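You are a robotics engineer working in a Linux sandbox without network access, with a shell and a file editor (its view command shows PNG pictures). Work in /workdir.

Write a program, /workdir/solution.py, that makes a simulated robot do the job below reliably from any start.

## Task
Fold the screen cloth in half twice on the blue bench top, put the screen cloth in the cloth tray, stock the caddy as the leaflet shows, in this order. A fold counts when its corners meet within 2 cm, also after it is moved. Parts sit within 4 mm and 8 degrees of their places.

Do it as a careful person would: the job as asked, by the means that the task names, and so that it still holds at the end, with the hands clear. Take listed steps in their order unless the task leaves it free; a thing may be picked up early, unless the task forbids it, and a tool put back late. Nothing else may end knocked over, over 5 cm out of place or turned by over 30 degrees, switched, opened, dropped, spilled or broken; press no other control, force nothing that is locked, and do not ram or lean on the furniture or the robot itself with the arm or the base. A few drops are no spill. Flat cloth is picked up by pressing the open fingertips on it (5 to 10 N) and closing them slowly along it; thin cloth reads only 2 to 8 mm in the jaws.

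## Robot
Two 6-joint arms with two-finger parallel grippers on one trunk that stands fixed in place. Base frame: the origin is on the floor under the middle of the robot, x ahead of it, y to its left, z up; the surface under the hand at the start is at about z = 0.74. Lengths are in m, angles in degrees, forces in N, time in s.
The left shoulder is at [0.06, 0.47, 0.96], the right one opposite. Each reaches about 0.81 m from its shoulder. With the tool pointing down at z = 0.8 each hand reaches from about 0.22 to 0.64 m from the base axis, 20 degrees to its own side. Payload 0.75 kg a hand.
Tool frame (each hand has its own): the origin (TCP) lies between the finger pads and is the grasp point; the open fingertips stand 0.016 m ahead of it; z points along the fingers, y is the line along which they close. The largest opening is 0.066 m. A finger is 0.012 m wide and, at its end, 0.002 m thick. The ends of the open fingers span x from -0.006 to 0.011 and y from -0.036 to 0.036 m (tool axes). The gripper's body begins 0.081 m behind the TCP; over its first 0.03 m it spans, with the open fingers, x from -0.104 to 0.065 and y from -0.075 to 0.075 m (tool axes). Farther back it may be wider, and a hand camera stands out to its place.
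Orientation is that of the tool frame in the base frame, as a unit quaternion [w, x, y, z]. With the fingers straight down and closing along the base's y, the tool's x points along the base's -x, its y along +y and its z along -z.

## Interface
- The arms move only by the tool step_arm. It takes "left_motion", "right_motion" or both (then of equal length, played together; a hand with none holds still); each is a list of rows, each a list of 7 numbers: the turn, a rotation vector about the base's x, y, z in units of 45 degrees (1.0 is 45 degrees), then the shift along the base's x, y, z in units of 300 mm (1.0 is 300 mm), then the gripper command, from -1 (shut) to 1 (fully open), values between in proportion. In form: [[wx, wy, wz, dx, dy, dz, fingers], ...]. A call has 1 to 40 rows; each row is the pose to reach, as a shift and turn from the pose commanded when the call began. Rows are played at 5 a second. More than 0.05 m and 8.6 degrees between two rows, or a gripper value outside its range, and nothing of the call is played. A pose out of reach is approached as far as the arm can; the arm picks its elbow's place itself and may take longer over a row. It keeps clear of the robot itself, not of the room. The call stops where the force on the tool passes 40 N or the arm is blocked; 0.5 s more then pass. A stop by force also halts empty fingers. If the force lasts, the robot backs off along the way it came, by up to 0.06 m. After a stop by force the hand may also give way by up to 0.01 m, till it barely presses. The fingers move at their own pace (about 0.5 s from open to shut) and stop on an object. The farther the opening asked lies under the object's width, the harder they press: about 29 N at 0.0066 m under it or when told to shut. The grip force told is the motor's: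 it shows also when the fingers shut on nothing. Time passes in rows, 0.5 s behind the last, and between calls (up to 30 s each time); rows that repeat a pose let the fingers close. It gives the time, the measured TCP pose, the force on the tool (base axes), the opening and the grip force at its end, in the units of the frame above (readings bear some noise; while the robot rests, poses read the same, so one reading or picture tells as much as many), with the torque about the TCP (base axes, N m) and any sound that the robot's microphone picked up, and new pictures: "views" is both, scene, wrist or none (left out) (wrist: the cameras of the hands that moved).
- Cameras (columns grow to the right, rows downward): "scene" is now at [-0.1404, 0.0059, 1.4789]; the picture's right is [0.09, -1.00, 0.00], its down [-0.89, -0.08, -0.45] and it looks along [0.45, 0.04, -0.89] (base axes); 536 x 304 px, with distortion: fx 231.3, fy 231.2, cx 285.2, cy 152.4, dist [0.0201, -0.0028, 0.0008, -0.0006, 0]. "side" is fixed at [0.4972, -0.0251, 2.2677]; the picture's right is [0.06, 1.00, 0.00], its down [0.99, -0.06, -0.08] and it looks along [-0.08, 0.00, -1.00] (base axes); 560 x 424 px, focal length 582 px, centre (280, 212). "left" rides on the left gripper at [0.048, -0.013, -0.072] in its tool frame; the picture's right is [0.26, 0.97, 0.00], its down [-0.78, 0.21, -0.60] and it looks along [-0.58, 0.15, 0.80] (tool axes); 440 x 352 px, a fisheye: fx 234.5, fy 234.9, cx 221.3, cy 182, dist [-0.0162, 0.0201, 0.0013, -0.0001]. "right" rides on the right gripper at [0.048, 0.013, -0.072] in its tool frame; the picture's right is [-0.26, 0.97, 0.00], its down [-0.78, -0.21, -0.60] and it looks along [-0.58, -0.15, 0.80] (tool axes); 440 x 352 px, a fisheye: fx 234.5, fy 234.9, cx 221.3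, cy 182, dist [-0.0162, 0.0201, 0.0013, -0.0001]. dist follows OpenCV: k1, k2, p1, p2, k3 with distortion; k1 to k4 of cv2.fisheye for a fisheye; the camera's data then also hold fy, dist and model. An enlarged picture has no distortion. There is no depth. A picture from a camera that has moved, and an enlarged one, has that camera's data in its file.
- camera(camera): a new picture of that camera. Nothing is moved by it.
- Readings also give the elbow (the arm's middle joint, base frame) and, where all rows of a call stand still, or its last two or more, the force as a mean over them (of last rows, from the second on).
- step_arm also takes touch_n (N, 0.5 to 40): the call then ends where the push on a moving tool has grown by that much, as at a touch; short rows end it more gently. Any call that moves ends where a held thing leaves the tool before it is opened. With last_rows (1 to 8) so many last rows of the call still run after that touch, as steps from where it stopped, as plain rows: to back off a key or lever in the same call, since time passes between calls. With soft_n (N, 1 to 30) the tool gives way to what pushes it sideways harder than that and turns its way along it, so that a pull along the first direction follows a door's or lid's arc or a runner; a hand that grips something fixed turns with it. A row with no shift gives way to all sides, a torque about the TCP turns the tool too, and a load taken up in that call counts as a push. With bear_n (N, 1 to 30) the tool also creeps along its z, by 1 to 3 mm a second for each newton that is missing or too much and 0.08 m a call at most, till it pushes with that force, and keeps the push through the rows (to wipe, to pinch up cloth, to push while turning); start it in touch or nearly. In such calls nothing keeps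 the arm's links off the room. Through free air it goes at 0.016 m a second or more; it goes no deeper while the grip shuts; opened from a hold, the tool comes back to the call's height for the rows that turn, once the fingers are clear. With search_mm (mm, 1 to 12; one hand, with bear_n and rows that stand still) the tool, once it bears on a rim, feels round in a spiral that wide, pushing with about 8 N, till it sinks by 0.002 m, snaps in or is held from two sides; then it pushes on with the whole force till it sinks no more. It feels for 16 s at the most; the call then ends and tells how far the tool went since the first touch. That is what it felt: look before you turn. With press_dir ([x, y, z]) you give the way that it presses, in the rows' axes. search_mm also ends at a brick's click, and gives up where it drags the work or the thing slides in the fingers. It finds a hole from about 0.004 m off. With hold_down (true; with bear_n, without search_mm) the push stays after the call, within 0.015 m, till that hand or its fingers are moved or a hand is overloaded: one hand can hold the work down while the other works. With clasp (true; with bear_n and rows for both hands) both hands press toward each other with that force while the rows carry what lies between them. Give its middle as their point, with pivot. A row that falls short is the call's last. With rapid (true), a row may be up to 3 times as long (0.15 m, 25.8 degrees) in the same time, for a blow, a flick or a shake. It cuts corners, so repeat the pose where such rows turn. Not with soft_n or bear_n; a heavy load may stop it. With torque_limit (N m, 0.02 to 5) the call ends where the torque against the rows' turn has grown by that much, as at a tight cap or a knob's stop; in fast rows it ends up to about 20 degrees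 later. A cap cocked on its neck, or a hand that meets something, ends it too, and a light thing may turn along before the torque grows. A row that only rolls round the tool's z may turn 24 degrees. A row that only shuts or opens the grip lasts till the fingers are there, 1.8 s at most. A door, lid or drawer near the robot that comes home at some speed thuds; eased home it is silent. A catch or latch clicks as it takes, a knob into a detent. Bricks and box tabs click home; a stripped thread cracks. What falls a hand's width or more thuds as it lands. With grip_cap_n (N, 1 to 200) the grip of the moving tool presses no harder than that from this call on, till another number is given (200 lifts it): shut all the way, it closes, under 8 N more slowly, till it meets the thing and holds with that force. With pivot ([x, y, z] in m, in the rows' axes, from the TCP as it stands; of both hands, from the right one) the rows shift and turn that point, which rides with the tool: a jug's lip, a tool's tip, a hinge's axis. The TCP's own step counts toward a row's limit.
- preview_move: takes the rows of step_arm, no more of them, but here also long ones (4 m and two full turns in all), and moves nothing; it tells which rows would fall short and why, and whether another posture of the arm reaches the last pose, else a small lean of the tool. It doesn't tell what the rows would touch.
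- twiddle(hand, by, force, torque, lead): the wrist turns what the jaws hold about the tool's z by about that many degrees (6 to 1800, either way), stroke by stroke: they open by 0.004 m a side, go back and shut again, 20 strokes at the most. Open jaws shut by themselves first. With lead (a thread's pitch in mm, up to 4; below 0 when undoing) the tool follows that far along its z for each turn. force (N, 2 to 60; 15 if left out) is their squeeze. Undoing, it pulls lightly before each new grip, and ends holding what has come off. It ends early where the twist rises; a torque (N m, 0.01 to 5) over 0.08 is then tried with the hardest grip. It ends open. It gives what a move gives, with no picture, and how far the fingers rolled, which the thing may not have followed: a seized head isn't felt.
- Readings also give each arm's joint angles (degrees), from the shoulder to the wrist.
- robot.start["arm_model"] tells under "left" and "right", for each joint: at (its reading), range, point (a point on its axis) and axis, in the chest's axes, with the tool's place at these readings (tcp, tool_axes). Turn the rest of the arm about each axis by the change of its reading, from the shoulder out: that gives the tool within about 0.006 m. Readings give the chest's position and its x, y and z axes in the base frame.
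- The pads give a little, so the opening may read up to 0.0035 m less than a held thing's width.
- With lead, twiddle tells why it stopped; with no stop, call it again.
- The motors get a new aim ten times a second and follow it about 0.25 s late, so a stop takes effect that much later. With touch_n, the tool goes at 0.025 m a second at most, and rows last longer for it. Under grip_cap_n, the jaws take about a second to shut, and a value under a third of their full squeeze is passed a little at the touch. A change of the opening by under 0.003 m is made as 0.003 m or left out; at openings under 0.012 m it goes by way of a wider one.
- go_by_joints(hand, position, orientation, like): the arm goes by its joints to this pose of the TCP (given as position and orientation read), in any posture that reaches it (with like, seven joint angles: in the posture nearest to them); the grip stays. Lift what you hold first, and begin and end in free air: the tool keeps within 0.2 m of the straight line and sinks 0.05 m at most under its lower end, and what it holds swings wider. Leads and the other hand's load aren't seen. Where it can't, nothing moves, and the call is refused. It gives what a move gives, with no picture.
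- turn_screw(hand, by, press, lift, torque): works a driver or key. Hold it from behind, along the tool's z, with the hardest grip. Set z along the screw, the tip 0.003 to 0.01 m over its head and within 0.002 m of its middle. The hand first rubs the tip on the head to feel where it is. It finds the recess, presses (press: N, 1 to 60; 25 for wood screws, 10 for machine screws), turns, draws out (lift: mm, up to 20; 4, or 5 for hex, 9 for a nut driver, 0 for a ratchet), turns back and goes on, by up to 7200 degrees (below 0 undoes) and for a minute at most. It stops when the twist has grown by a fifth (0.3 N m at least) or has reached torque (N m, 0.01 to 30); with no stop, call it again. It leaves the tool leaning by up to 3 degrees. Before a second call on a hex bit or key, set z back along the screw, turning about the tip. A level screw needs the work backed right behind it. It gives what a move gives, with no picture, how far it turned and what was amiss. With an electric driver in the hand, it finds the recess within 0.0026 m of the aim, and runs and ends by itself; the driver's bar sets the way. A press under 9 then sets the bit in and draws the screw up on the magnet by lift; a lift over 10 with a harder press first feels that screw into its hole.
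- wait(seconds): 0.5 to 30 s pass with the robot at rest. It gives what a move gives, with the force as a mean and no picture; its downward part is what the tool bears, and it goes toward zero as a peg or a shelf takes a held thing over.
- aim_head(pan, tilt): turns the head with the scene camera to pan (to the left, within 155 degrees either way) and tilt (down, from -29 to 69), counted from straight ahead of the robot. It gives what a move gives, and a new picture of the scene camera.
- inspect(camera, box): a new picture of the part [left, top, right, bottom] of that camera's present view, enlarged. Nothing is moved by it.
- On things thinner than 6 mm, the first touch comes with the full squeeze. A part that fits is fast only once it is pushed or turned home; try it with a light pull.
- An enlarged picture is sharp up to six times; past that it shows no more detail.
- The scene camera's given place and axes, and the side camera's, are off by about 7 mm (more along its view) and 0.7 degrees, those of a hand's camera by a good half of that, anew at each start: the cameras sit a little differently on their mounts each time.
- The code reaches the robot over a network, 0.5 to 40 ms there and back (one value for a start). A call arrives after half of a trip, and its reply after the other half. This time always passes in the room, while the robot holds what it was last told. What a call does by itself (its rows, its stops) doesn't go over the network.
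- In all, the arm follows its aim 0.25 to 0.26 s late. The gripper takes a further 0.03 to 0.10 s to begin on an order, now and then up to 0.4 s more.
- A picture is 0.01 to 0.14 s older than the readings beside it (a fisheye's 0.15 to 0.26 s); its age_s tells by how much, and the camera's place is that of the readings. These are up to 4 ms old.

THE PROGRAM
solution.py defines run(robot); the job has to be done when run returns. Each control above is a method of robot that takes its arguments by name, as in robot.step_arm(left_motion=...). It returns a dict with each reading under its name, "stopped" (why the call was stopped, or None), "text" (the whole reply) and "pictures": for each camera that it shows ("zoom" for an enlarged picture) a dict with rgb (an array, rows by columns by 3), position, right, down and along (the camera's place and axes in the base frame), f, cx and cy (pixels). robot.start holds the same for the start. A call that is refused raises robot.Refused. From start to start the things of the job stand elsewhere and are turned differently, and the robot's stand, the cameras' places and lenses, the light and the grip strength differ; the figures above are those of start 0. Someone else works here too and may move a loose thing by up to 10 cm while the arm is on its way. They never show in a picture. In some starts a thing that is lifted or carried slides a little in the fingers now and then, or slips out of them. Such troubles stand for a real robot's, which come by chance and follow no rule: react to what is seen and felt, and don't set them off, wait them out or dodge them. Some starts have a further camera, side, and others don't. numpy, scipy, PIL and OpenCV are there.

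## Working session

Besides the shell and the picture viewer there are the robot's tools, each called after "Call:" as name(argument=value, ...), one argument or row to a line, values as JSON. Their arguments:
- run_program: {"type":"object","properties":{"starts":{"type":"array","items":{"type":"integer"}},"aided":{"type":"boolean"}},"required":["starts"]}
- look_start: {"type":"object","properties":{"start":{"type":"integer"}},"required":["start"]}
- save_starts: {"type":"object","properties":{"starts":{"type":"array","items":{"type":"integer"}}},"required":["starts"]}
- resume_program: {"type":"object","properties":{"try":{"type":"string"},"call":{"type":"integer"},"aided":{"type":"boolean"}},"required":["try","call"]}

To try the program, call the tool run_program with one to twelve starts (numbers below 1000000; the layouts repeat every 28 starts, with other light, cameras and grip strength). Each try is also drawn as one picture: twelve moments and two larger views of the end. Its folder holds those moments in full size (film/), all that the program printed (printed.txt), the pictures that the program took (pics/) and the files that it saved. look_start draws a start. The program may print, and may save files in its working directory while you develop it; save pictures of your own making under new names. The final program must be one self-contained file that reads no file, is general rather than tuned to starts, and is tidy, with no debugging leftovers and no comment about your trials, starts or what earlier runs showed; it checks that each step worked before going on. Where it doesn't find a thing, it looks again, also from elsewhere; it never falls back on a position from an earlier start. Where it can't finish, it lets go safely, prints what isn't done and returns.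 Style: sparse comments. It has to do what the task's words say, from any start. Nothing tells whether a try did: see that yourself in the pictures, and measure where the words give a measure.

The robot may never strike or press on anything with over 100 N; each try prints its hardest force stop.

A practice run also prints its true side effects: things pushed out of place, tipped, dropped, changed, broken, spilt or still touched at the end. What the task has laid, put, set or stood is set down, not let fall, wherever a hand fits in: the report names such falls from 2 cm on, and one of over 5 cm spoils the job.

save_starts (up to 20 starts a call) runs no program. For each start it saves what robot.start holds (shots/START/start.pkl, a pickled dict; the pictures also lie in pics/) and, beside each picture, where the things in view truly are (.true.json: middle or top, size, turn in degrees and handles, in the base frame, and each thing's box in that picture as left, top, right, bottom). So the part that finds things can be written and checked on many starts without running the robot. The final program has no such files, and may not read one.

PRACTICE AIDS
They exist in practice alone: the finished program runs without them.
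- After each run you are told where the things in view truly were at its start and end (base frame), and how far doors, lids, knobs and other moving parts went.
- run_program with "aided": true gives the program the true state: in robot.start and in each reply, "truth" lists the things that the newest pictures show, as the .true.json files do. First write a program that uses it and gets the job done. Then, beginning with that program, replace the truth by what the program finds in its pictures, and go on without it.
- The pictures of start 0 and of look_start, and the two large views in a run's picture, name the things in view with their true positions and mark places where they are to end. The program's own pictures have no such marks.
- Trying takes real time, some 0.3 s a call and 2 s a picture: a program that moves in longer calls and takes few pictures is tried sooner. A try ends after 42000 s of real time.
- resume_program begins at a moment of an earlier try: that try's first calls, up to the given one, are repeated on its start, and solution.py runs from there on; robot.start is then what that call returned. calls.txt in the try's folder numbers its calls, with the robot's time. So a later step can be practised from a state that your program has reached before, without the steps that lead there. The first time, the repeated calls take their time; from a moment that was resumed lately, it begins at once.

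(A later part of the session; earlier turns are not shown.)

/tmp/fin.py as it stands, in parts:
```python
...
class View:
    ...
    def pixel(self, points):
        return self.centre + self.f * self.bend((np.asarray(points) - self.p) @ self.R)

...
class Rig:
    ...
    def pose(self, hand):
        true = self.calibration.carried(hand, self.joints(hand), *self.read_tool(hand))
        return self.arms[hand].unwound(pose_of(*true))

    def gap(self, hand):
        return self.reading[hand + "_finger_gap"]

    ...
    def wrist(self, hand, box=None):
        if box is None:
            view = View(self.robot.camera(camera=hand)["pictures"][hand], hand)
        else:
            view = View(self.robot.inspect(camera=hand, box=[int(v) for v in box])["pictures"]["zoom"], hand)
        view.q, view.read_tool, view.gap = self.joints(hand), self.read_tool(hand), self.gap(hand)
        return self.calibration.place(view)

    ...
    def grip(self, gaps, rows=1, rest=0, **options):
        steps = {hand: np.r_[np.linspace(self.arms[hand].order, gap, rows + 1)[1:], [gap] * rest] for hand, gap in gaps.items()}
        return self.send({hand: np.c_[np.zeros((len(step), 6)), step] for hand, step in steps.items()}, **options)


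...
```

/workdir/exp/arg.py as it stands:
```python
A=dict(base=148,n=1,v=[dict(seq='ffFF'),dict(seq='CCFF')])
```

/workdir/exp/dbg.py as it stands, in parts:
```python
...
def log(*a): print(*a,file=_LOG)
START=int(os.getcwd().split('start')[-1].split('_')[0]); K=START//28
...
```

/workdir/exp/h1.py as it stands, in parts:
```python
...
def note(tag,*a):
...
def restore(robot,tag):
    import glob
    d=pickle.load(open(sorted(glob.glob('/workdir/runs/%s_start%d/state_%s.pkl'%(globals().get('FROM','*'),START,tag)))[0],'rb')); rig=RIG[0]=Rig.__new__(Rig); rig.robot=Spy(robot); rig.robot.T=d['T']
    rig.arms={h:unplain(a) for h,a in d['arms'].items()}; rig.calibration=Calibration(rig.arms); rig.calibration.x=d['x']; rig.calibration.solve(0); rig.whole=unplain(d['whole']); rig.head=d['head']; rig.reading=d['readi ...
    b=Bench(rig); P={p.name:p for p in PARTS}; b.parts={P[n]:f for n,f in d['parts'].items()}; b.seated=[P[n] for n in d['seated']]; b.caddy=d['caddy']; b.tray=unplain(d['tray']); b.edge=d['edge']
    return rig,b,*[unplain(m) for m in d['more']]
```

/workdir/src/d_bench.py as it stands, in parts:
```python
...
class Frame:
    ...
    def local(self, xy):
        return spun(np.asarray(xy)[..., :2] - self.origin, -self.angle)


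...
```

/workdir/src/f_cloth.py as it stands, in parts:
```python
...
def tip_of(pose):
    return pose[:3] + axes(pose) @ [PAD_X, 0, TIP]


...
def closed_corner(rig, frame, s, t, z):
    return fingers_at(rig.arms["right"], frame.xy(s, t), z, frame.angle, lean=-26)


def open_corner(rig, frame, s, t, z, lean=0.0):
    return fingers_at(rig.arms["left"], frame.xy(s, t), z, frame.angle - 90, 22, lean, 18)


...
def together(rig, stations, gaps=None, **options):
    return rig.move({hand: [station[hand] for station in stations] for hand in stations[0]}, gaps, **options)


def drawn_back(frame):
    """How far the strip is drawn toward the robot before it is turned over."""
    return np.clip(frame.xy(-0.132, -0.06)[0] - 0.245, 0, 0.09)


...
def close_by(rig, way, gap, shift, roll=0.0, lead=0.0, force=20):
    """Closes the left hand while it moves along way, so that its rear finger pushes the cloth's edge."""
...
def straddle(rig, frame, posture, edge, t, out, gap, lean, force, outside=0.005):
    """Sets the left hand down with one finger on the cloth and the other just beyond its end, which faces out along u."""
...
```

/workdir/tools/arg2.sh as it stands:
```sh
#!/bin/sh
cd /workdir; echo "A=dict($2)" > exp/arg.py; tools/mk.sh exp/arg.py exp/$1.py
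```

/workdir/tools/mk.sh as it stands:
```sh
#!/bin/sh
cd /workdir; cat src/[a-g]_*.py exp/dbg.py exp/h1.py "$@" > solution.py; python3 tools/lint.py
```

Call:
run_program(
  starts=[348,349,350,351,352,353,354,355,356,357,358,359],
  aided=true,
)

```text
start 348: the program ran to its end; ended at 454 s after 314 calls; force stops 0; side effects: none; picture: runs/150_start348/film.png
truly, at the start (base frame, m): screen cloth middle [0.349, 0.152, 0.741], its own corners [[0.192, 0.293, 0.741], [0.207, -0.004, 0.741], [0.505, 0.016, 0.742], [0.488, 0.304, 0.741]], 100% lying open; blue bench top top [0.535, 0.125, 0.74], turned -90.0 degrees; cloth tray inside top [0.385, 0.46, 0.744], turned -90.0 degrees; cleaning caddy middle [0.508, -0.132, 0.754], turned -95.0 degrees; solvent bottle middle [0.233, -0.319, 0.793], turned -108.0 degrees; screen spray middle [0.429, -0.371, 0.794], turned -19.0 degrees; finger cot tube middle [0.327, -0.307, 0.775], turned -68.0 degrees; air blower middle [0.236, -0.238, 0.794], turned 32.0 degrees; swab tube middle [0.372, -0.219, 0.783], turned -176.0 degrees; lens brush middle [0.336, -0.16, 0.78], turned -105.0 degrees; inspection torch middle [0.222, -0.15, 0.782], turned -155.0 degrees; sticker tub middle [0.344, -0.044, 0.769], turned -70.0 degrees; leaflet middle [0.711, -0.135, 0.873], turned -91.0 degrees; cloth tray middle [0.385, 0.46, 0.752], turned -90.0 degrees
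truly, at the end (base frame, m): screen cloth middle [0.374, 0.471, 0.748], its own corners [[0.468, 0.442, 0.745], [0.473, 0.436, 0.751], [0.472, 0.446, 0.753], [0.453, 0.433, 0.745]], 26% lying open; blue bench top top [0.535, 0.125, 0.74], turned -90.0 degrees; cloth tray inside top [0.385, 0.46, 0.744], turned -90.0 degrees; cleaning caddy middle [0.508, -0.132, 0.754], turned -95.0 degrees; solvent bottle middle [0.548, -0.046, 0.798], turned -177.0 degrees; screen spray middle [0.541, -0.107, 0.799], turned 3.0 degrees; finger cot tube middle [0.536, -0.16, 0.78], turned -46.0 degrees; air blower middle [0.531, -0.221, 0.799], turned 48.0 degrees; swab tube middle [0.482, -0.041, 0.788], turned -169.0 degrees; lens brush middle [0.477, -0.1, 0.785], turned -121.0 degrees; inspection torch middle [0.473, -0.154, 0.787], turned -131.0 degrees; sticker tub middle [0.468, -0.215, 0.774], turned -93.0 degrees; cloth tray middle [0.385, 0.46, 0.752], turned -90.0 degrees; red lead middle [0.342, -0.815, 0.742]; red power plug middle [0.49, -0.78, 0.745], turned -90.0 degrees; red usb plug middle [0.488, -0.85, 0.744], turned -90.0 degrees

start 349: the program ran to its end; ended at 417 s after 275 calls; force stops 0; side effects: none; picture: runs/150_start349/film.png
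truly, at the start (base frame, m): screen cloth middle [0.431, 0.151, 0.741], its own corners [[0.252, 0.264, 0.741], [0.317, -0.027, 0.741], [0.608, 0.043, 0.742], [0.543, 0.324, 0.741]], 100% lying open; blue bench top top [0.535, 0.125, 0.74], turned -90.0 degrees; cloth tray inside top [0.385, 0.46, 0.744], turned -90.0 degrees; cleaning caddy middle [0.472, -0.172, 0.754], turned -92.0 degrees; solvent bottle middle [0.342, -0.077, 0.793], turned -86.0 degrees; screen spray middle [0.337, -0.431, 0.794], turned -49.0 degrees; finger cot tube middle [0.345, -0.168, 0.775], turned -21.0 degrees; air blower middle [0.256, -0.334, 0.794], turned 72.0 degrees; swab tube middle [0.23, -0.096, 0.783], turned 22.0 degrees; lens brush middle [0.288, -0.23, 0.78], turned -86.0 degrees; inspection torch middle [0.328, -0.281, 0.782], turned 94.0 degrees; sticker tub middle [0.421, -0.399, 0.769], turned 11.0 degrees
truly, at the end (base frame, m): screen cloth middle [0.382, 0.471, 0.748], its own corners [[0.455, 0.402, 0.747], [0.456, 0.401, 0.756], [0.455, 0.413, 0.76], [0.45, 0.404, 0.745]], 26% lying open; blue bench top top [0.535, 0.125, 0.74], turned -90.0 degrees; cloth tray inside top [0.385, 0.46, 0.744], turned -90.0 degrees; cleaning caddy middle [0.472, -0.172, 0.754], turned -92.0 degrees; solvent bottle middle [0.506, -0.086, 0.798], turned -72.0 degrees; screen spray middle [0.504, -0.146, 0.799], turned -21.0 degrees; finger cot tube middle [0.501, -0.199, 0.78], turned -5.0 degrees; air blower middle [0.498, -0.26, 0.799], turned 65.0 degrees; swab tube middle [0.442, -0.083, 0.788], turned 51.0 degrees; lens brush middle [0.438, -0.142, 0.785], turned -62.0 degrees; inspection torch middle [0.436, -0.197, 0.787], turned 95.0 degrees; sticker tub middle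 [0.436, -0.256, 0.774], turned 30.0 degrees; cloth tray middle [0.385, 0.46, 0.752], turned -90.0 degrees; red lead middle [0.342, -0.815, 0.742]; red power plug middle [0.49, -0.78, 0.745], turned -90.0 degrees; red usb plug middle [0.488, -0.85, 0.744], turned -90.0 degrees

start 350: the program ran to its end; ended at 488 s after 325 calls; force stops 0; side effects: none; picture: runs/150_start350/film.png
truly, at the start (base frame, m): screen cloth middle [0.368, 0.153, 0.741], its own corners [[0.193, 0.272, 0.741], [0.248, -0.021, 0.741], [0.541, 0.039, 0.742], [0.486, 0.322, 0.741]], 100% lying open; blue bench top top [0.535, 0.125, 0.74], turned -90.0 degrees; cloth tray inside top [0.385, 0.46, 0.744], turned -90.0 degrees; cleaning caddy middle [0.511, -0.208, 0.754], turned -101.0 degrees; solvent bottle middle [0.384, -0.248, 0.793], turned -149.0 degrees; screen spray middle [0.277, -0.182, 0.794], turned -45.0 degrees; finger cot tube middle [0.344, -0.182, 0.775], turned 98.0 degrees; air blower middle [0.362, -0.045, 0.794], turned 105.0 degrees; swab tube middle [0.209, -0.012, 0.783], turned 150.0 degrees; lens brush middle [0.224, -0.096, 0.78], turned -2.0 degrees; inspection torch middle [0.318, -0.275, 0.782], turned 176.0 degrees; sticker tub middle [0.383, -0.396, 0.769], turned -143.0 degrees; cloth tray middle [0.385, 0.46, 0.752], turned -90.0 degrees; leaflet middle [0.724, -0.099, 0.873], turned -86.0 degrees
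truly, at the end (base frame, m): screen cloth middle [0.381, 0.467, 0.749], its own corners [[0.464, 0.415, 0.746], [0.466, 0.408, 0.756], [0.465, 0.424, 0.756], [0.451, 0.41, 0.745]], 27% lying open; blue bench top top [0.535, 0.125, 0.74], turned -90.0 degrees; cloth tray inside top [0.385, 0.46, 0.744], turned -90.0 degrees; cleaning caddy middle [0.511, -0.207, 0.754], turned -101.0 degrees; solvent bottle middle [0.556, -0.128, 0.798], turned -118.0 degrees; screen spray middle [0.546, -0.184, 0.799], turned -67.0 degrees; finger cot tube middle [0.536, -0.238, 0.78], turned 109.0 degrees; air blower middle [0.525, -0.299, 0.799], turned 71.0 degrees; swab tube middle [0.493, -0.115, 0.788], turned -73.0 degrees; lens brush middle [0.482, -0.174, 0.785], turned 67.0 degrees; inspection torch middle [0.473, -0.227, 0.787], turned 171.0 degrees; sticker tub middle [0.461, -0.285, 0.774], turned -132.0 degrees; cloth tray middle [0.385, 0.46, 0.752], turned -90.0 degrees; red lead middle [0.342, -0.815, 0.742]; red power plug middle [0.49, -0.78, 0.745], turned -90.0 degrees; red usb plug middle [0.488, -0.85, 0.744], turned -90.0 degrees

start 351: the program ran to its end; ended at 431 s after 278 calls; force stops 0; side effects: none; picture: runs/150_start351/film.png
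truly, at the start (base frame, m): screen cloth middle [0.467, 0.057, 0.741], its own corners [[0.309, 0.198, 0.741], [0.325, -0.099, 0.741], [0.623, -0.078, 0.742], [0.606, 0.21, 0.741]], 100% lying open; blue bench top top [0.585, 0.025, 0.74], turned -90.0 degrees; cloth tray inside top [0.435, 0.36, 0.744], turned -90.0 degrees; cleaning caddy middle [0.585, -0.282, 0.754], turned -89.0 degrees; solvent bottle middle [0.546, -0.467, 0.793], turned 120.0 degrees; screen spray middle [0.347, -0.14, 0.794], turned -118.0 degrees; finger cot tube middle [0.433, -0.196, 0.775], turned -109.0 degrees; air blower middle [0.339, -0.456, 0.794], turned -77.0 degrees; swab tube middle [0.383, -0.323, 0.783], turned 75.0 degrees; lens brush middle [0.282, -0.281, 0.78], turned -89.0 degrees; inspection torch middle [0.331, -0.317, 0.782], turned 164.0 degrees; sticker tub middle [0.282, -0.205, 0.769], turned 43.0 degrees
truly, at the end (base frame, m): screen cloth middle [0.432, 0.389, 0.748], its own corners [[0.505, 0.321, 0.747], [0.501, 0.319, 0.757], [0.503, 0.325, 0.759], [0.5, 0.324, 0.745]], 25% lying open; blue bench top top [0.585, 0.025, 0.74], turned -90.0 degrees; cloth tray inside top [0.435, 0.36, 0.744], turned -90.0 degrees; cleaning caddy middle [0.585, -0.282, 0.754], turned -89.0 degrees; solvent bottle middle [0.614, -0.193, 0.798], turned 117.0 degrees; screen spray middle [0.614, -0.253, 0.799], turned -145.0 degrees; finger cot tube middle [0.616, -0.307, 0.78], turned -88.0 degrees; air blower middle [0.616, -0.368, 0.799], turned -100.0 degrees; swab tube middle [0.549, -0.194, 0.788], turned 80.0 degrees; lens brush middle [0.552, -0.253, 0.785], turned -55.0 degrees; inspection torch middle [0.552, -0.307, 0.787], turned 153.0 degrees; sticker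 tub middle [0.553, -0.368, 0.774], turned 3.0 degrees; cloth tray middle [0.435, 0.36, 0.752], turned -90.0 degrees; red lead middle [0.392, -0.915, 0.742]

start 352: the program ran to its end; ended at 449 s after 302 calls; force stops 0; side effects: none; picture: runs/150_start352/film.png
truly, at the start (base frame, m): screen cloth middle [0.413, 0.089, 0.741], its own corners [[0.252, 0.225, 0.741], [0.276, -0.071, 0.741], [0.573, -0.042, 0.742], [0.548, 0.245, 0.741]], 100% lying open; blue bench top top [0.585, 0.075, 0.74], turned -90.0 degrees; cloth tray inside top [0.435, 0.41, 0.744], turned -90.0 degrees; cleaning caddy middle [0.533, -0.369, 0.754], turned 97.0 degrees; solvent bottle middle [0.293, -0.338, 0.793], turned -163.0 degrees; screen spray middle [0.26, -0.239, 0.794], turned -27.0 degrees; finger cot tube middle [0.279, -0.181, 0.775], turned -73.0 degrees; air blower middle [0.379, -0.098, 0.794], turned 19.0 degrees; swab tube middle [0.403, -0.449, 0.783], turned -125.0 degrees; lens brush middle [0.349, -0.46, 0.78], turned -29.0 degrees; inspection torch middle [0.447, -0.131, 0.782], turned 4.0 degrees; sticker tub middle [0.381, -0.336, 0.769], turned -53.0 degrees
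truly, at the end (base frame, m): screen cloth middle [0.429, 0.425, 0.748], its own corners [[0.507, 0.365, 0.746], [0.509, 0.358, 0.756], [0.509, 0.373, 0.758], [0.499, 0.364, 0.745]], 27% lying open; blue bench top top [0.585, 0.075, 0.74], turned -90.0 degrees; cloth tray inside top [0.435, 0.41, 0.744], turned -90.0 degrees; cleaning caddy middle [0.533, -0.369, 0.754], turned 97.0 degrees; solvent bottle middle [0.513, -0.46, 0.798], turned 119.0 degrees; screen spray middle [0.506, -0.402, 0.799], turned -70.0 degrees; finger cot tube middle [0.5, -0.347, 0.78], turned -59.0 degrees; air blower middle [0.49, -0.286, 0.799], turned 25.0 degrees; swab tube middle [0.578, -0.451, 0.788], turned -123.0 degrees; lens brush middle [0.571, -0.393, 0.785], turned -92.0 degrees; inspection torch middle [0.564, -0.339, 0.787], turned -21.0 degrees; sticker tub middle [0.558, -0.28, 0.774], turned -57.0 degrees; cloth tray middle [0.435, 0.41, 0.752], turned -90.0 degrees; red lead middle [0.392, -0.865, 0.742]; red power plug middle [0.54, -0.83, 0.745], turned -90.0 degrees

start 353: the program ran to its end; ended at 473 s after 318 calls; force stops 0; side effects: none; picture: runs/150_start353/film.png
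truly, at the start (base frame, m): screen cloth middle [0.397, 0.068, 0.741], its own corners [[0.251, 0.221, 0.741], [0.243, -0.077, 0.741], [0.542, -0.08, 0.742], [0.548, 0.209, 0.741]], 100% lying open; blue bench top top [0.535, 0.025, 0.74], turned -90.0 degrees; cloth tray inside top [0.385, 0.36, 0.744], turned -90.0 degrees; cleaning caddy middle [0.518, -0.411, 0.754], turned -89.0 degrees; solvent bottle middle [0.387, -0.519, 0.793], turned 156.0 degrees; screen spray middle [0.293, -0.296, 0.794], turned 68.0 degrees; finger cot tube middle [0.39, -0.396, 0.775], turned -9.0 degrees; air blower middle [0.233, -0.199, 0.794], turned 111.0 degrees; swab tube middle [0.442, -0.143, 0.783], turned 63.0 degrees; lens brush middle [0.293, -0.406, 0.78], turned -78.0 degrees; inspection torch middle [0.352, -0.225, 0.782], turned -46.0 degrees; sticker tub middle [0.233, -0.339, 0.769], turned -1.0 degrees
truly, at the end (base frame, m): screen cloth middle [0.393, 0.384, 0.748], its own corners [[0.453, 0.309, 0.747], [0.45, 0.308, 0.755], [0.454, 0.312, 0.759], [0.451, 0.312, 0.745]], 26% lying open; blue bench top top [0.535, 0.025, 0.74], turned -90.0 degrees; cloth tray inside top [0.385, 0.36, 0.744], turned -90.0 degrees; cleaning caddy middle [0.518, -0.411, 0.754], turned -89.0 degrees; solvent bottle middle [0.547, -0.321, 0.798], turned -139.0 degrees; screen spray middle [0.548, -0.382, 0.799], turned 42.0 degrees; finger cot tube middle [0.55, -0.434, 0.78], turned 32.0 degrees; air blower middle [0.55, -0.496, 0.799], turned 92.0 degrees; swab tube middle [0.483, -0.324, 0.788], turned 42.0 degrees; lens brush middle [0.484, -0.383, 0.785], turned -21.0 degrees; inspection torch middle [0.483, -0.436, 0.787], turned -80.0 degrees; sticker tub middle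 [0.485, -0.497, 0.774], turned -13.0 degrees; cloth tray middle [0.385, 0.36, 0.752], turned -90.0 degrees; red lead middle [0.342, -0.915, 0.742]; red power plug middle [0.49, -0.88, 0.745], turned -90.0 degrees

start 354: the program ran to its end; ended at 532 s after 345 calls; force stops 0; side effects: none; picture: runs/150_start354/film.png
truly, at the start (base frame, m): screen cloth middle [0.49, 0.107, 0.741], its own corners [[0.335, 0.251, 0.741], [0.345, -0.046, 0.741], [0.644, -0.032, 0.742], [0.632, 0.257, 0.741]], 100% lying open; blue bench top top [0.585, 0.075, 0.74], turned -90.0 degrees; cloth tray inside top [0.435, 0.41, 0.744], turned -90.0 degrees; cleaning caddy middle [0.569, -0.259, 0.754], turned -99.0 degrees; solvent bottle middle [0.334, -0.462, 0.793], turned -127.0 degrees; screen spray middle [0.4, -0.434, 0.794], turned -120.0 degrees; finger cot tube middle [0.354, -0.286, 0.775], turned -148.0 degrees; air blower middle [0.296, -0.357, 0.794], turned 49.0 degrees; swab tube middle [0.342, -0.114, 0.783], turned -29.0 degrees; lens brush middle [0.455, -0.205, 0.78], turned 36.0 degrees; inspection torch middle [0.454, -0.121, 0.782], turned -91.0 degrees; sticker tub middle [0.39, -0.174, 0.769], turned -39.0 degrees; leaflet middle [0.784, -0.17, 0.873], turned -87.0 degrees; cloth tray middle [0.435, 0.41, 0.752], turned -90.0 degrees
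truly, at the end (base frame, m): screen cloth middle [0.43, 0.425, 0.749], its own corners [[0.515, 0.379, 0.745], [0.52, 0.375, 0.755], [0.52, 0.382, 0.755], [0.5, 0.374, 0.745]], 26% lying open; blue bench top top [0.585, 0.075, 0.74], turned -90.0 degrees; cloth tray inside top [0.435, 0.41, 0.744], turned -90.0 degrees; cleaning caddy middle [0.569, -0.259, 0.754], turned -99.0 degrees; solvent bottle middle [0.614, -0.177, 0.798], turned -101.0 degrees; screen spray middle [0.604, -0.235, 0.799], turned -104.0 degrees; finger cot tube middle [0.596, -0.289, 0.78], turned -131.0 degrees; air blower middle [0.586, -0.349, 0.799], turned 37.0 degrees; swab tube middle [0.548, -0.167, 0.788], turned -48.0 degrees; lens brush middle [0.54, -0.225, 0.785], turned 60.0 degrees; inspection torch middle [0.533, -0.279, 0.787], turned -111.0 degrees; sticker tub middle [0.523, -0.339, 0.774], turned -55.0 degrees; cloth tray middle [0.435, 0.41, 0.752], turned -90.0 degrees; red lead middle [0.392, -0.865, 0.742]; red power plug middle [0.54, -0.83, 0.745], turned -90.0 degrees

start 355: the program ran to its end; ended at 417 s after 272 calls; force stops 0; side effects: none; picture: runs/150_start355/film.png
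truly, at the start (base frame, m): screen cloth middle [0.407, 0.12, 0.741], its own corners [[0.243, 0.253, 0.741], [0.273, -0.043, 0.741], [0.57, -0.008, 0.742], [0.539, 0.279, 0.741]], 100% lying open; blue bench top top [0.585, 0.075, 0.74], turned -90.0 degrees; cloth tray inside top [0.435, 0.41, 0.744], turned -90.0 degrees; cleaning caddy middle [0.554, -0.308, 0.754], turned -65.0 degrees; solvent bottle middle [0.398, -0.307, 0.793], turned 50.0 degrees; screen spray middle [0.264, -0.337, 0.794], turned -171.0 degrees; finger cot tube middle [0.329, -0.388, 0.775], turned 166.0 degrees; air blower middle [0.293, -0.264, 0.794], turned 148.0 degrees; swab tube middle [0.291, -0.1, 0.783], turned -156.0 degrees; lens brush middle [0.447, -0.135, 0.78], turned -152.0 degrees; inspection torch middle [0.368, -0.442, 0.782], turned 43.0 degrees; sticker tub middle [0.385, -0.114, 0.769], turned -142.0 degrees
truly, at the end (base frame, m): screen cloth middle [0.427, 0.418, 0.749], its own corners [[0.51, 0.368, 0.746], [0.512, 0.358, 0.757], [0.513, 0.374, 0.753], [0.497, 0.36, 0.745]], 26% lying open; blue bench top top [0.585, 0.075, 0.74], turned -90.0 degrees; cloth tray inside top [0.435, 0.41, 0.744], turned -90.0 degrees; cleaning caddy middle [0.554, -0.308, 0.754], turned -65.0 degrees; solvent bottle middle [0.543, -0.215, 0.798], turned 105.0 degrees; screen spray middle [0.569, -0.267, 0.799], turned 173.0 degrees; finger cot tube middle [0.592, -0.318, 0.78], turned 106.0 degrees; air blower middle [0.618, -0.373, 0.799], turned 117.0 degrees; swab tube middle [0.486, -0.242, 0.788], turned 174.0 degrees; lens brush middle [0.511, -0.296, 0.785], turned 120.0 degrees; inspection torch middle [0.534, -0.344, 0.787], turned 54.0 degrees; sticker tub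 middle [0.561, -0.399, 0.774], turned -161.0 degrees; cloth tray middle [0.435, 0.41, 0.752], turned -90.0 degrees; red lead middle [0.392, -0.865, 0.742]; red power plug middle [0.54, -0.83, 0.745], turned -90.0 degrees

start 356: the program ran to its end; ended at 462 s after 318 calls; force stops 0; side effects: none; picture: runs/150_start356/film.png
truly, at the start (base frame, m): screen cloth middle [0.37, 0.07, 0.741], its own corners [[0.224, 0.223, 0.741], [0.217, -0.075, 0.741], [0.515, -0.077, 0.742], [0.52, 0.211, 0.741]], 100% lying open; blue bench top top [0.535, 0.025, 0.74], turned -90.0 degrees; cloth tray inside top [0.385, 0.36, 0.744], turned -90.0 degrees; cleaning caddy middle [0.467, -0.262, 0.754], turned 93.0 degrees; solvent bottle middle [0.257, -0.424, 0.793], turned 174.0 degrees; screen spray middle [0.313, -0.149, 0.794], turned 85.0 degrees; finger cot tube middle [0.232, -0.357, 0.775], turned 167.0 degrees; air blower middle [0.338, -0.209, 0.794], turned -83.0 degrees; swab tube middle [0.231, -0.295, 0.783], turned 140.0 degrees; lens brush middle [0.286, -0.298, 0.78], turned 160.0 degrees; inspection torch middle [0.346, -0.378, 0.782], turned -127.0 degrees; sticker tub middle [0.342, -0.321, 0.769], turned -13.0 degrees; leaflet middle [0.695, -0.257, 0.873], turned -85.0 degrees; cloth tray middle [0.385, 0.36, 0.752], turned -90.0 degrees
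truly, at the end (base frame, m): screen cloth middle [0.384, 0.374, 0.748], its own corners [[0.461, 0.317, 0.746], [0.466, 0.321, 0.752], [0.466, 0.322, 0.755], [0.457, 0.319, 0.745]], 27% lying open; blue bench top top [0.535, 0.025, 0.74], turned -90.0 degrees; cloth tray inside top [0.385, 0.36, 0.744], turned -90.0 degrees; cleaning caddy middle [0.468, -0.262, 0.754], turned 93.0 degrees; solvent bottle middle [0.442, -0.353, 0.798], turned -141.0 degrees; screen spray middle [0.438, -0.293, 0.799], turned 48.0 degrees; finger cot tube middle [0.435, -0.24, 0.78], turned -85.0 degrees; air blower middle [0.432, -0.179, 0.799], turned -88.0 degrees; swab tube middle [0.507, -0.348, 0.788], turned 139.0 degrees; lens brush middle [0.503, -0.289, 0.785], turned -144.0 degrees; inspection torch middle [0.501, -0.236, 0.787], turned -117.0 degrees; sticker tub middle [0.497, -0.175, 0.774], turned 84.0 degrees; cloth tray middle [0.385, 0.36, 0.752], turned -90.0 degrees; red lead middle [0.342, -0.915, 0.742]; red power plug middle [0.49, -0.88, 0.745], turned -90.0 degrees

start 357: the program ran to its end; ended at 554 s after 371 calls; force stops 0; side effects: none; picture: runs/150_start357/film.png
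truly, at the start (base frame, m): screen cloth middle [0.412, 0.213, 0.741], its own corners [[0.248, 0.346, 0.741], [0.278, 0.05, 0.741], [0.575, 0.085, 0.742], [0.544, 0.372, 0.741]], 100% lying open; blue bench top top [0.535, 0.175, 0.74], turned -90.0 degrees; cloth tray inside top [0.385, 0.51, 0.744], turned -90.0 degrees; cleaning caddy middle [0.525, -0.125, 0.754], turned -81.0 degrees; solvent bottle middle [0.397, -0.008, 0.793], turned 28.0 degrees; screen spray middle [0.332, -0.146, 0.794], turned 57.0 degrees; finger cot tube middle [0.352, -0.213, 0.775], turned 65.0 degrees; air blower middle [0.218, -0.168, 0.794], turned -100.0 degrees; swab tube middle [0.283, -0.286, 0.783], turned 72.0 degrees; lens brush middle [0.307, -0.069, 0.78], turned -36.0 degrees; inspection torch middle [0.294, -0.206, 0.782], turned -155.0 degrees; sticker tub middle [0.247, -0.035, 0.769], turned 18.0 degrees
truly, at the end (base frame, m): screen cloth middle [0.391, 0.547, 0.749], its own corners [[0.465, 0.484, 0.746], [0.469, 0.501, 0.747], [0.464, 0.487, 0.749], [0.458, 0.487, 0.745]], 25% lying open; blue bench top top [0.535, 0.175, 0.74], turned -90.0 degrees; cloth tray inside top [0.385, 0.51, 0.744], turned -90.0 degrees; cleaning caddy middle [0.525, -0.125, 0.754], turned -81.0 degrees; solvent bottle middle [0.543, -0.034, 0.798], turned -83.0 degrees; screen spray middle [0.551, -0.092, 0.799], turned 34.0 degrees; finger cot tube middle [0.56, -0.145, 0.78], turned 117.0 degrees; air blower middle [0.57, -0.207, 0.799], turned 107.0 degrees; swab tube middle [0.478, -0.045, 0.788], turned 78.0 degrees; lens brush middle [0.486, -0.103, 0.785], turned -14.0 degrees; inspection torch middle [0.497, -0.155, 0.787], turned -168.0 degrees; sticker tub middle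 [0.505, -0.215, 0.774], turned 31.0 degrees; cloth tray middle [0.385, 0.51, 0.752], turned -90.0 degrees; red lead middle [0.342, -0.765, 0.742]; red power plug middle [0.49, -0.73, 0.745], turned -90.0 degrees; red usb plug middle [0.488, -0.8, 0.744], turned -90.0 degrees

start 358: the program ran to its end; ended at 562 s after 381 calls; force stops 0; side effects: none; picture: runs/150_start358/film.png
truly, at the start (base frame, m): screen cloth middle [0.412, 0.011, 0.741], its own corners [[0.261, 0.159, 0.741], [0.263, -0.139, 0.741], [0.562, -0.132, 0.742], [0.558, 0.157, 0.741]], 99% lying open; blue bench top top [0.585, -0.025, 0.74], turned -90.0 degrees; cloth tray inside top [0.435, 0.31, 0.744], turned -90.0 degrees; cleaning caddy middle [0.577, -0.285, 0.754], turned -97.0 degrees; solvent bottle middle [0.511, -0.472, 0.793], turned 170.0 degrees; screen spray middle [0.366, -0.189, 0.794], turned -3.0 degrees; finger cot tube middle [0.316, -0.332, 0.775], turned 171.0 degrees; air blower middle [0.382, -0.336, 0.794], turned 148.0 degrees; swab tube middle [0.463, -0.348, 0.783], turned 85.0 degrees; lens brush middle [0.313, -0.475, 0.78], turned 7.0 degrees; inspection torch middle [0.297, -0.263, 0.782], turned -175.0 degrees; sticker tub middle [0.367, -0.267, 0.769], turned 161.0 degrees; cloth tray middle [0.435, 0.31, 0.752], turned -90.0 degrees
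truly, at the end (base frame, m): screen cloth middle [0.439, 0.335, 0.749], its own corners [[0.522, 0.299, 0.746], [0.526, 0.273, 0.751], [0.533, 0.299, 0.745], [0.513, 0.3, 0.745]], 28% lying open; blue bench top top [0.585, -0.025, 0.74], turned -90.0 degrees; cloth tray inside top [0.435, 0.31, 0.744], turned -90.0 degrees; cleaning caddy middle [0.577, -0.285, 0.754], turned -97.0 degrees; solvent bottle middle [0.618, -0.2, 0.798], turned 166.0 degrees; screen spray middle [0.611, -0.26, 0.799], turned -25.0 degrees; finger cot tube middle [0.605, -0.313, 0.78], turned -162.0 degrees; air blower middle [0.596, -0.375, 0.799], turned -175.0 degrees; swab tube middle [0.554, -0.192, 0.788], turned 97.0 degrees; lens brush middle [0.546, -0.251, 0.785], turned 72.0 degrees; inspection torch middle [0.541, -0.306, 0.787], turned 163.0 degrees; sticker tub middle [0.534, -0.366, 0.774], turned 140.0 degrees; cloth tray middle [0.435, 0.31, 0.752], turned -90.0 degrees

start 359: the program ran to its end; ended at 552 s after 370 calls; force stops 0; side effects: none; picture: runs/150_start359/film.png
truly, at the start (base frame, m): screen cloth middle [0.463, 0.1, 0.741], its own corners [[0.305, 0.24, 0.741], [0.322, -0.057, 0.741], [0.62, -0.035, 0.742], [0.601, 0.253, 0.741]], 100% lying open; blue bench top top [0.585, 0.075, 0.74], turned -90.0 degrees; cloth tray inside top [0.435, 0.41, 0.744], turned -90.0 degrees; cleaning caddy middle [0.56, -0.219, 0.754], turned 105.0 degrees; solvent bottle middle [0.43, -0.216, 0.793], turned 84.0 degrees; screen spray middle [0.321, -0.357, 0.794], turned -140.0 degrees; finger cot tube middle [0.31, -0.087, 0.775], turned 83.0 degrees; air blower middle [0.494, -0.399, 0.794], turned 152.0 degrees; swab tube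 middle [0.383, -0.084, 0.783], turned 72.0 degrees; lens brush middle [0.408, -0.307, 0.78], turned 135.0 degrees; inspection torch middle [0.321, -0.161, 0.782], turned -132.0 degrees; sticker tub middle [0.354, -0.228, 0.769], turned 41.0 degrees; leaflet middle [0.817, -0.163, 0.873], turned -88.0 degrees; cloth tray middle [0.435, 0.41, 0.752], turned -90.0 degrees
truly, at the end (base frame, m): screen cloth middle [0.425, 0.429, 0.748], its own corners [[0.512, 0.386, 0.745], [0.514, 0.385, 0.756], [0.517, 0.391, 0.753], [0.503, 0.384, 0.745]], 26% lying open; blue bench top top [0.585, 0.075, 0.74], turned -90.0 degrees; cloth tray inside top [0.435, 0.41, 0.744], turned -90.0 degrees; cleaning caddy middle [0.56, -0.219, 0.754], turned 105.0 degrees; solvent bottle middle [0.553, -0.312, 0.798], turned 117.0 degrees; screen spray middle [0.537, -0.256, 0.799], turned -140.0 degrees; finger cot tube middle [0.523, -0.203, 0.78], turned 96.0 degrees; air blower middle [0.507, -0.146, 0.799], turned 179.0 degrees; swab tube middle [0.616, -0.295, 0.788], turned 39.0 degrees; lens brush middle [0.601, -0.238, 0.785], turned -157.0 degrees; inspection torch middle [0.585, -0.186, 0.787], turned -134.0 degrees; sticker tub middle [0.569, -0.127, 0.774], turned 46.0 degrees; cloth tray middle [0.435, 0.41, 0.752], turned -90.0 degrees; red lead middle [0.392, -0.865, 0.742]; red power plug middle [0.54, -0.83, 0.745], turned -90.0 degrees
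```

```bash
cd /workdir && cat > tools/cs.sh <<'E'
#!/bin/sh
# compact cloth summary of a run
for d in /workdir/runs/$1_*; do echo "== ${d##*start} $(grep -E '^N (closed|again|cling)' $d/log.txt | sed 's/N //; s/#[0-9]* //' | tr '\n' ' ')"; grep -E "^(C (${2:-f1|take|f2|seen|drawn})|R|FAILED|MOVED|P trouble)" $d/log.txt | sed "s/'//g; s/  */ /g; s/\.\([] ]\)/\1/g; s/\[ /[/g; s/^C //; s/ top [0-9]*//; s/c3,c2 //" | cut -c1-${3:-125}; done
E
chmod +x tools/cs.sh; tools/cs.sh 150 'f1|take|seen'
```

```text
== 348 closed 5.2 cling [0. 0.] 
f1 #55 (3 8 2) (2 6 2) (147 65) (-151 65) [-151.4 72 ] [153.4 73.4] [nan -0.4]
take #67 (-7 22 -1) (-1 7 5) (121 67) (-126 64) 4.9 35.7
seen #98 (-8 18 0) (1 20 10) (-9 16 15) max 24 c3 (120 70 0) [120.4 88.7] [-10.3 -4.5] 5.0 6.9
seen #130 (-8 17 0) (-1 20 10) (-16 17 13) max 27 c3 (75 62 4) [79.3 83 ] [-18.8 -4.3] 3.0 16.7
seen #167 (-9 15 0) (-3 20 6) (-13 19 8) max 24 c3 (50 68 4) [56.3 90.5] [-12.8 -4.3] 3.0 10.7
R cloth max 24 xy 23 off (-11 11 4) | parts ok ok ok ok ok ok ok ok
== 349 closed 5.7 cling [0. 0.] 
f1 #60 (4 2 2) (2 2 2) (142 65) (-156 65) [-156.3 68.6] [147 68.7] [nan 5.3]
take #72 (-2 9 1) (-1 -0 6) (125 67) (-121 63) 4.3 24.5
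seen #102 (-1 9 1) (5 10 11) (-1 6 15) max 16 c3 (125 67 0) [129.5 77.3] [-5.2 -4.5] 3.3 3.3
seen #134 (2 5 2) (3 6 11) (-9 5 15) max 18 c3 (76 66 4) [79.3 71.8] [-12.3 -1.8] 2.0 11.0
R cloth max 18 xy 12 off (-3 11 4) | parts ok ok ok ok ok ok ok ok
== 350 closed 6.9 cling [0. 0.] 
f1 #75 (5 3 2) (3 7 2) (147 62) (-150 63) [-150.1 68.9] [152.3 65.5] [nan 7.5]
take #88 (-8 21 -1) (-1 5 4) (97 64) (-151 62) 4.6 60.3
seen #125 (-7 16 -1) (5 15 9) (-7 14 10) max 19 c3 (96 65 1) [102.5 81.7] [-12.8 -2 ] 11.8 4.6
seen #158 (-5 13 1) (2 15 11) (-14 14 11) max 23 c3 (71 66 4) [77.5 80.5] [-15.5 -1 ] 7.1 10.8
R cloth max 23 xy 20 off (-4 7 5) | parts ok ok ok ok ok ok ok ok
== 351 closed 7.3 cling [0. 0.] 
f1 #57 (4 4 2) (4 4 2) (147 60) (-151 65) [-150.4 69.1] [153.1 65.4] [nan 7.1]
take #69 (-1 6 2) (-1 2 6) (112 70) (-132 64) 4.2 39.7
seen #102 (0 7 2) (5 1 13) (-1 3 14) max 14 c3 (111 70 0) [115.9 77.2] [-6.3 -5 ] 0.8 6.1
seen #134 (3 5 2) (5 1 12) (-1 3 14) max 14 c3 (59 66 4) [62.8 71.8] [-5.8 -4 ] 0.5 5.5
R cloth max 14 xy 6 off (-3 29 4) | parts ok ok ok ok ok ok ok ok
== 352 closed 5.0 cling [0. 0.] 
f1 #59 (5 6 2) (5 8 2) (150 59) (-148 62) [-148.1 70.6] [156.8 66.8] [nan 6.2]
take #71 (-8 19 -1) (-0 8 4) (112 64) (-135 59) 4.6 45.7
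seen #105 (-3 11 1) (14 11 11) (4 8 13) max 21 c3 (111 65 0) [124.1 78.3] [-9.5 -4.5] 11.8 2.0
seen #138 (-1 8 1) (6 10 11) (-9 10 13) max 19 c3 (69 64 4) [75 74] [-15 -1.5] 7.1 10.2
P trouble #150 an arm was held up on its way true [-247.8 162.5] z-29 t0
R cloth max 19 xy 15 off (-6 15 4) | parts ok ok ok ok ok ok ok ok
== 353 closed 8.5 again 7.4 cling [0. 0.] 
f1 #57 (3 5 1) (2 2 2) (150 60) (-147 69) [-147.2 70.9] [154.6 66.2] [nan 7.8]
take #71 (1 5 1) (-1 0 13) (119 53) (-132 65) 5.9 45.7
seen #103 (1 5 2) (2 1 11) (-1 2 15) max 15 c3 (119 54 0) [121.3 60.3] [-3.3 -5 ] 0.0 3.8
seen #136 (3 3 2) (2 0 11) (-8 3 14) max 16 c3 (77 67 4) [79.5 72.3] [-11 -2.3] 0.0 11.0
seen #171 (3 2 2) (4 -1 10) (-0 3 14) max 14 c3 (70 67 4) [72.8 72.5] [-4 -0.3] 0.0 4.9
R cloth max 14 xy 6 off (8 24 4) | parts ok ok ok ok ok ok ok ok
== 354 closed 6.2 cling [0. 0.] 
f1 #74 (3 6 1) (3 8 2) (145 58) (-154 58) [-152.6 66.4] [150.2 66 ] [nan 7.7]
take #86 (-6 17 0) (0 6 4) (85 69) (-163 58) 4.1 68.7
seen #118 (-7 17 0) (3 16 14) (-7 11 15) max 21 c3 (85 69 0) [87.9 86.9] [-10.3 -6 ] 3.3 8.5
seen #150 (-5 16 0) (-1 19 12) (-17 19 14) max 29 c3 (77 60 4) [78 79] [-18.5 -1.3] 2.0 17.2
seen #182 (-5 15 0) (-1 20 10) (-8 20 10) max 24 c3 (57 65 4) [59.5 84.8] [-10 -1] 2.0 8.9
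P trouble #211 an arm was held up on its way true [-162.4 -165.3] z89 t0
R cloth max 24 xy 22 off (-5 15 5) | parts ok ok ok ok ok ok ok ok
== 355 closed 3.9 cling [0. 0.] 
f1 #57 (5 5 2) (3 7 2) (148 61) (-151 61) [-150.1 68.7] [154.5 66.4] [nan 7]
take #69 (-11 21 -1) (-1 3 3) (74 59) (-174 65) 3.9 85.3
seen #101 (-10 15 -1) (4 15 11) (-6 15 8) max 19 c3 (75 61 1) [78.6 78 ] [-8.8 -2 ] 11.8 1.1
seen #133 (-8 13 1) (2 15 12) (-14 16 8) max 23 c3 (71 62 4) [73.3 78 ] [-12.8 -1.8] 7.1 7.9
R cloth max 23 xy 21 off (-8 8 5) | parts ok ok ok ok ok ok ok ok
== 356 closed 6.6 cling [0. 0.] 
f1 #54 (3 5 1) (1 3 0) (152 53) (-144 67) [-144.8 70.6] [157.1 59.7] [nan 13.8]
take #66 (-0 7 0) (-1 1 6) (110 65) (-133 67) 4.2 45.7
seen #97 (-1 6 1) (3 6 13) (-4 6 16) max 18 c3 (109 66 0) [112.9 73.5] [-7.5 -1.3] 1.0 7.0
seen #130 (3 4 1) (1 3 14) (-8 6 15) max 18 c3 (74 64 4) [76.3 71 ] [-11.8 -1.3] 0.6 11.5
seen #165 (2 4 1) (-2 9 7) (-3 9 10) max 14 c3 (63 72 4) [65.5 81.8] [-3.8 -1.8] 0.6 3.6
R cloth max 14 xy 9 off (-1 14 4) | parts ok ok ok ok ok ok ok ok
== 357 closed 5.5 cling [0. 0.] 
f1 #74 (4 6 1) (1 2 2) (144 61) (-154 62) [-151.8 64.5] [148.7 67.7] [nan 6.1]
take #86 (-1 12 -1) (-1 1 6) (63 71) (-183 62) 4.6 88.0
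seen #123 (-1 12 0) (4 9 13) (-6 9 14) max 18 c3 (64 71 0) [68 83.1] [-9.5 -2.8] 2.5 7.8
seen #156 (2 7 1) (3 6 13) (-10 7 13) max 18 c3 (68 66 4) [72.5 75.8] [-13.3 -2.8] 1.5 12.2
seen #189 (1 8 1) (5 8 9) (2 5 11) max 13 c3 (50 72 4) [58 82.3] [-11.3 -9.5] 1.5 12.1
seen #222 (3 7 1) (-14 11 2) (0 6 4) max 18 c3 (43 72 4) [47.3 85.8] [-9.3 -8.8] 1.5 10.0
R cloth max 18 xy 18 off (6 37 5) | parts ok ok ok ok ok ok ok ok
== 358 closed 6.1 cling [1. 0.] cling [0. 0.] 
f1 #72 (2 10 1) (2 6 2) (148 54) (-149 65) [-148.2 70.1] [151.7 65.5] [nan 5.4]
take #84 (-3 13 0) (-1 -0 0) (133 53) (-119 66) 5.3 26.9
seen #123 (2 8 2) (14 6 13) (16 -9 13) max 25 c3 (132 53 0) [148.3 61.5] [-5.5 -17.3] 14.0 14.9
seen #157 (3 8 2) (24 3 9) (-0 18 0) max 29 c3 (132 53 0) [155.3 71 ] [-20.5 -0.8] 14.0 10.9
seen #194 (-0 10 1) (28 12 7) (10 21 3) max 31 c3 (35 77 4) [71.5 100.8] [-20.5 -0.5] 8.4 14.8
seen #229 (1 9 1) (27 13 6) (1 20 0) max 31 c3 (31 79 4) [64.8 100.5] [-12 -8] 8.4 7.9
R cloth max 31 xy 30 off (4 25 5) | parts ok ok ok ok ok ok ok ok
== 359 closed 3.2 cling [0. 0.] 
f1 #75 (6 8 1) (4 8 2) (145 61) (-152 63) [-150.6 71.3] [152.2 70.1] [nan 3.5]
take #87 (-6 16 -1) (0 -11 10) (71 60) (-182 67) 3.2 90.0
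seen #118 (-3 12 0) (2 11 12) (-1 13 14) max 19 c3 (70 64 0) [77.3 76.6] [-8 -1.5] 7.3 3.3
seen #150 (-1 10 0) (0 9 13) (-14 15 13) max 24 c3 (70 64 4) [76 78.8] [-20 -0.5] 4.4 17.1
seen #183 (-2 9 0) (-1 11 11) (-7 14 8) max 18 c3 (48 69 4) [55.5 84.5] [-11 -3.3] 4.4 8.0
P trouble #307 the inspection torch does not go into its hole true [-1.8 0.5] z9 t0
R cloth max 18 xy 16 off (-10 19 4) | parts ok ok ok ok ok ok ok ok
```

```bash
cd /workdir
grep -H "SAVE strip" runs/150_*/log.txt | sed 's/runs.150_start//; s/.log.txt:SAVE strip//' | tr '\n' ';'; grep -h "N land" runs/150_*/log.txt | awk 'NR%2==1' | tr '\n' ' '; echo; grep -h "N land" runs/113_*/log.txt | head -8
cat > exp/e55.py <<'E'
FROM='113' if START<348 else '150'
RUN=int(os.getcwd().split('/')[-1].split('_')[0])
if 'v' in A: A=dict(A,**A['v'][((RUN-A['base'])//A.get('n',3))%len(A['v'])])
def tips(rig,tag):
    v=rig.wrist('left'); p=v.pixel(tip_of(rig.pose('left'))); h=75
    z=rig.wrist('left',[p[0]-h*1.25,p[1]-h*1.1,p[0]+h*1.25,p[1]+h*.9]); cv2.imwrite('t_%s.png'%tag,z.rgb[...,::-1].astype(np.uint8))
def run(robot):
    rig,bench,frame,corner=restore(robot,'strip'); gap=A.get('gap',0.044); inset=A.get('inset',0.014)
    held, back = frame.local(tip_of(rig.pose("right"))), drawn_back(frame)
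    straddle(rig, frame, open_corner, corner[0], corner[1] - inset, -1, gap, A.get('lean',2.5), A.get('force',9),A.get('outside',0.005))
    note('cloth',frame,'f1'); s0=frame.local(tip_of(rig.pose('left')))
    close_by(rig, frame.u, gap, gap / 2, A.get('roll',0), A.get('lead',0.004))
    g=rig.gap('left')*1000
    if g>7.5: rig.grip({"left": rig.gap("left") + 0.006}, rest=1); rig.grip({"left": 0.0}, rest=2, grip_cap_n=200)
    tips(rig,'c'); note('cloth',frame,'f1',g,rig.gap('left')*1000,frame.local(tip_of(rig.pose('left')))-s0)
    t, ahead = corner[1] - inset, frame.local(tip_of(rig.pose("left")))[0] - held[0]
    def both(s, z, ahead, aside=0.0):
        return {"left": open_corner(rig, frame, s + ahead, t + aside, z), "right": closed_corner(rig, frame, s, held[1] + 0.004 + aside, z)}
    together(rig, [both(held[0] + 0.005, 0.03, ahead)], pace=0.01, rest=2); note('cloth',frame,'f1')
    together(rig, [both(held[0] - back + 0.02, 0.06, ahead + A.get('more',0.004))], pace=0.01, rest=2)
    tips(rig,'l'); note('cloth',frame,'take',rig.gap('left')*1000)
E
cat > tools/r55.sh <<'E'
#!/bin/sh
for r in $(seq $1 $2); do d=$(ls -d /workdir/runs/${r}_*); echo "$r ${d##*start} $(grep -E '^(C|N land|FAILED|STOP)' $d/log.txt | sed "s/#[0-9]* //; s/  */ /g; s/\.\([] ]\)/\1/g; s/\[ /[/g; s/^C [a-z1]* /| /; s/c3,c2 (\([^)]*\)) ([^)]*)/<\1>/; s/N land//" | tr '\n' ' ')"; done
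E
chmod +x tools/r55.sh
tools/arg2.sh e55 "base=151,n=2,v=[dict(lean=3.1,force=6,lead=0.002),dict(lean=2.5,force=9,lead=0.004),dict(lean=3.1,force=6,lead=0.009)]"
```

```text
348 59;349 64;350 79;351 61;352 63;353 61;354 78;355 61;356 58;357 78;358 76;359 79;N land #64 [-6.4  3.6] None 4.0 3.2 N land #69 [-4.   4.1] None 4.7 3.8 N land #85 [-5.   4.5] -5.0 2.9 3.5 N land #66 [-5.  3.] None 3.1 3.6 N land #68 [-5.6  3.2] None 4.4 3.5 N land #66 [-6.2  5.1] -6.1 4.1 3.6 N land #83 [-5.   4.8] None 4.5 3.5 N land #66 [-4.8  4.2] -4.4 4.5 3.4 N land #63 [-5.   3.9] None 4.0 3.4 N land #83 [-5.8  4.1] None 2.2 3.4 N land #81 [-6.6  3.7] None 4.3 3.4 N land #84 [-5.4  0.9] -5.5 6.3 3.7 
N land #84 [-7.3  3.1] None 4.7 2.8
N land #125 [-10.1  -4.7] -10.2 2.8 -4.9
N land #64 [-6.5  4.2] None 3.7 2.9
N land #68 [-7.3  5.2] None 2.3 2.9
N land #114 [-8.7 -4.8] -11.2 1.1 -4.9
N land #70 [-7.5  2.8] None 3.9 3.0
N land #116 [-8.8 -5.2] -10.0 2.2 -4.9
N land #94 [-8.1  4.1] None 3.4 3.0
```

Call:
resume_program(
  try="150_start348",
  call=59,
  aided=true,
)

```text
start 348: the program ran to its end; ended at 119 s after 16 calls; force stops 0; side effects: cs cloth is still touched; picture: runs/151_start348/film.png
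truly, at the start (base frame, m): screen cloth middle [0.349, 0.152, 0.741], its own corners [[0.192, 0.293, 0.741], [0.207, -0.004, 0.741], [0.505, 0.016, 0.742], [0.488, 0.304, 0.741]], 100% lying open; blue bench top top [0.535, 0.125, 0.74], turned -90.0 degrees; cloth tray inside top [0.385, 0.46, 0.744], turned -90.0 degrees; cleaning caddy middle [0.508, -0.132, 0.754], turned -95.0 degrees; solvent bottle middle [0.233, -0.319, 0.793], turned -108.0 degrees; screen spray middle [0.429, -0.371, 0.794], turned -19.0 degrees; finger cot tube middle [0.327, -0.307, 0.775], turned -68.0 degrees; air blower middle [0.236, -0.238, 0.794], turned 32.0 degrees; swab tube middle [0.372, -0.219, 0.783], turned -176.0 degrees; lens brush middle [0.336, -0.16, 0.78], turned -105.0 degrees; inspection torch middle [0.222, -0.15, 0.782], turned -155.0 degrees; sticker tub middle [0.344, -0.044, 0.769], turned -70.0 degrees; leaflet middle [0.711, -0.135, 0.873], turned -91.0 degrees; cloth tray middle [0.385, 0.46, 0.752], turned -90.0 degrees
truly, at the end (base frame, m): screen cloth middle [0.389, 0.123, 0.759], its own corners [[0.523, 0.21, 0.741], [0.283, 0.186, 0.804], [0.284, 0.179, 0.799], [0.531, 0.189, 0.742]], 46% lying open; blue bench top top [0.535, 0.125, 0.74], turned -90.0 degrees; cloth tray inside top [0.385, 0.46, 0.744], turned -90.0 degrees; cleaning caddy middle [0.508, -0.132, 0.754], turned -95.0 degrees; solvent bottle middle [0.233, -0.319, 0.793], turned -108.0 degrees; screen spray middle [0.429, -0.371, 0.794], turned -19.0 degrees; finger cot tube middle [0.327, -0.307, 0.775], turned -68.0 degrees; air blower middle [0.236, -0.238, 0.794], turned 32.0 degrees; swab tube middle [0.372, -0.219, 0.783], turned -176.0 degrees; lens brush middle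 [0.336, -0.16, 0.78], turned -105.0 degrees; inspection torch middle [0.222, -0.15, 0.782], turned -155.0 degrees; sticker tub middle [0.344, -0.044, 0.769], turned -70.0 degrees; cloth tray middle [0.385, 0.46, 0.752], turned -90.0 degrees
```

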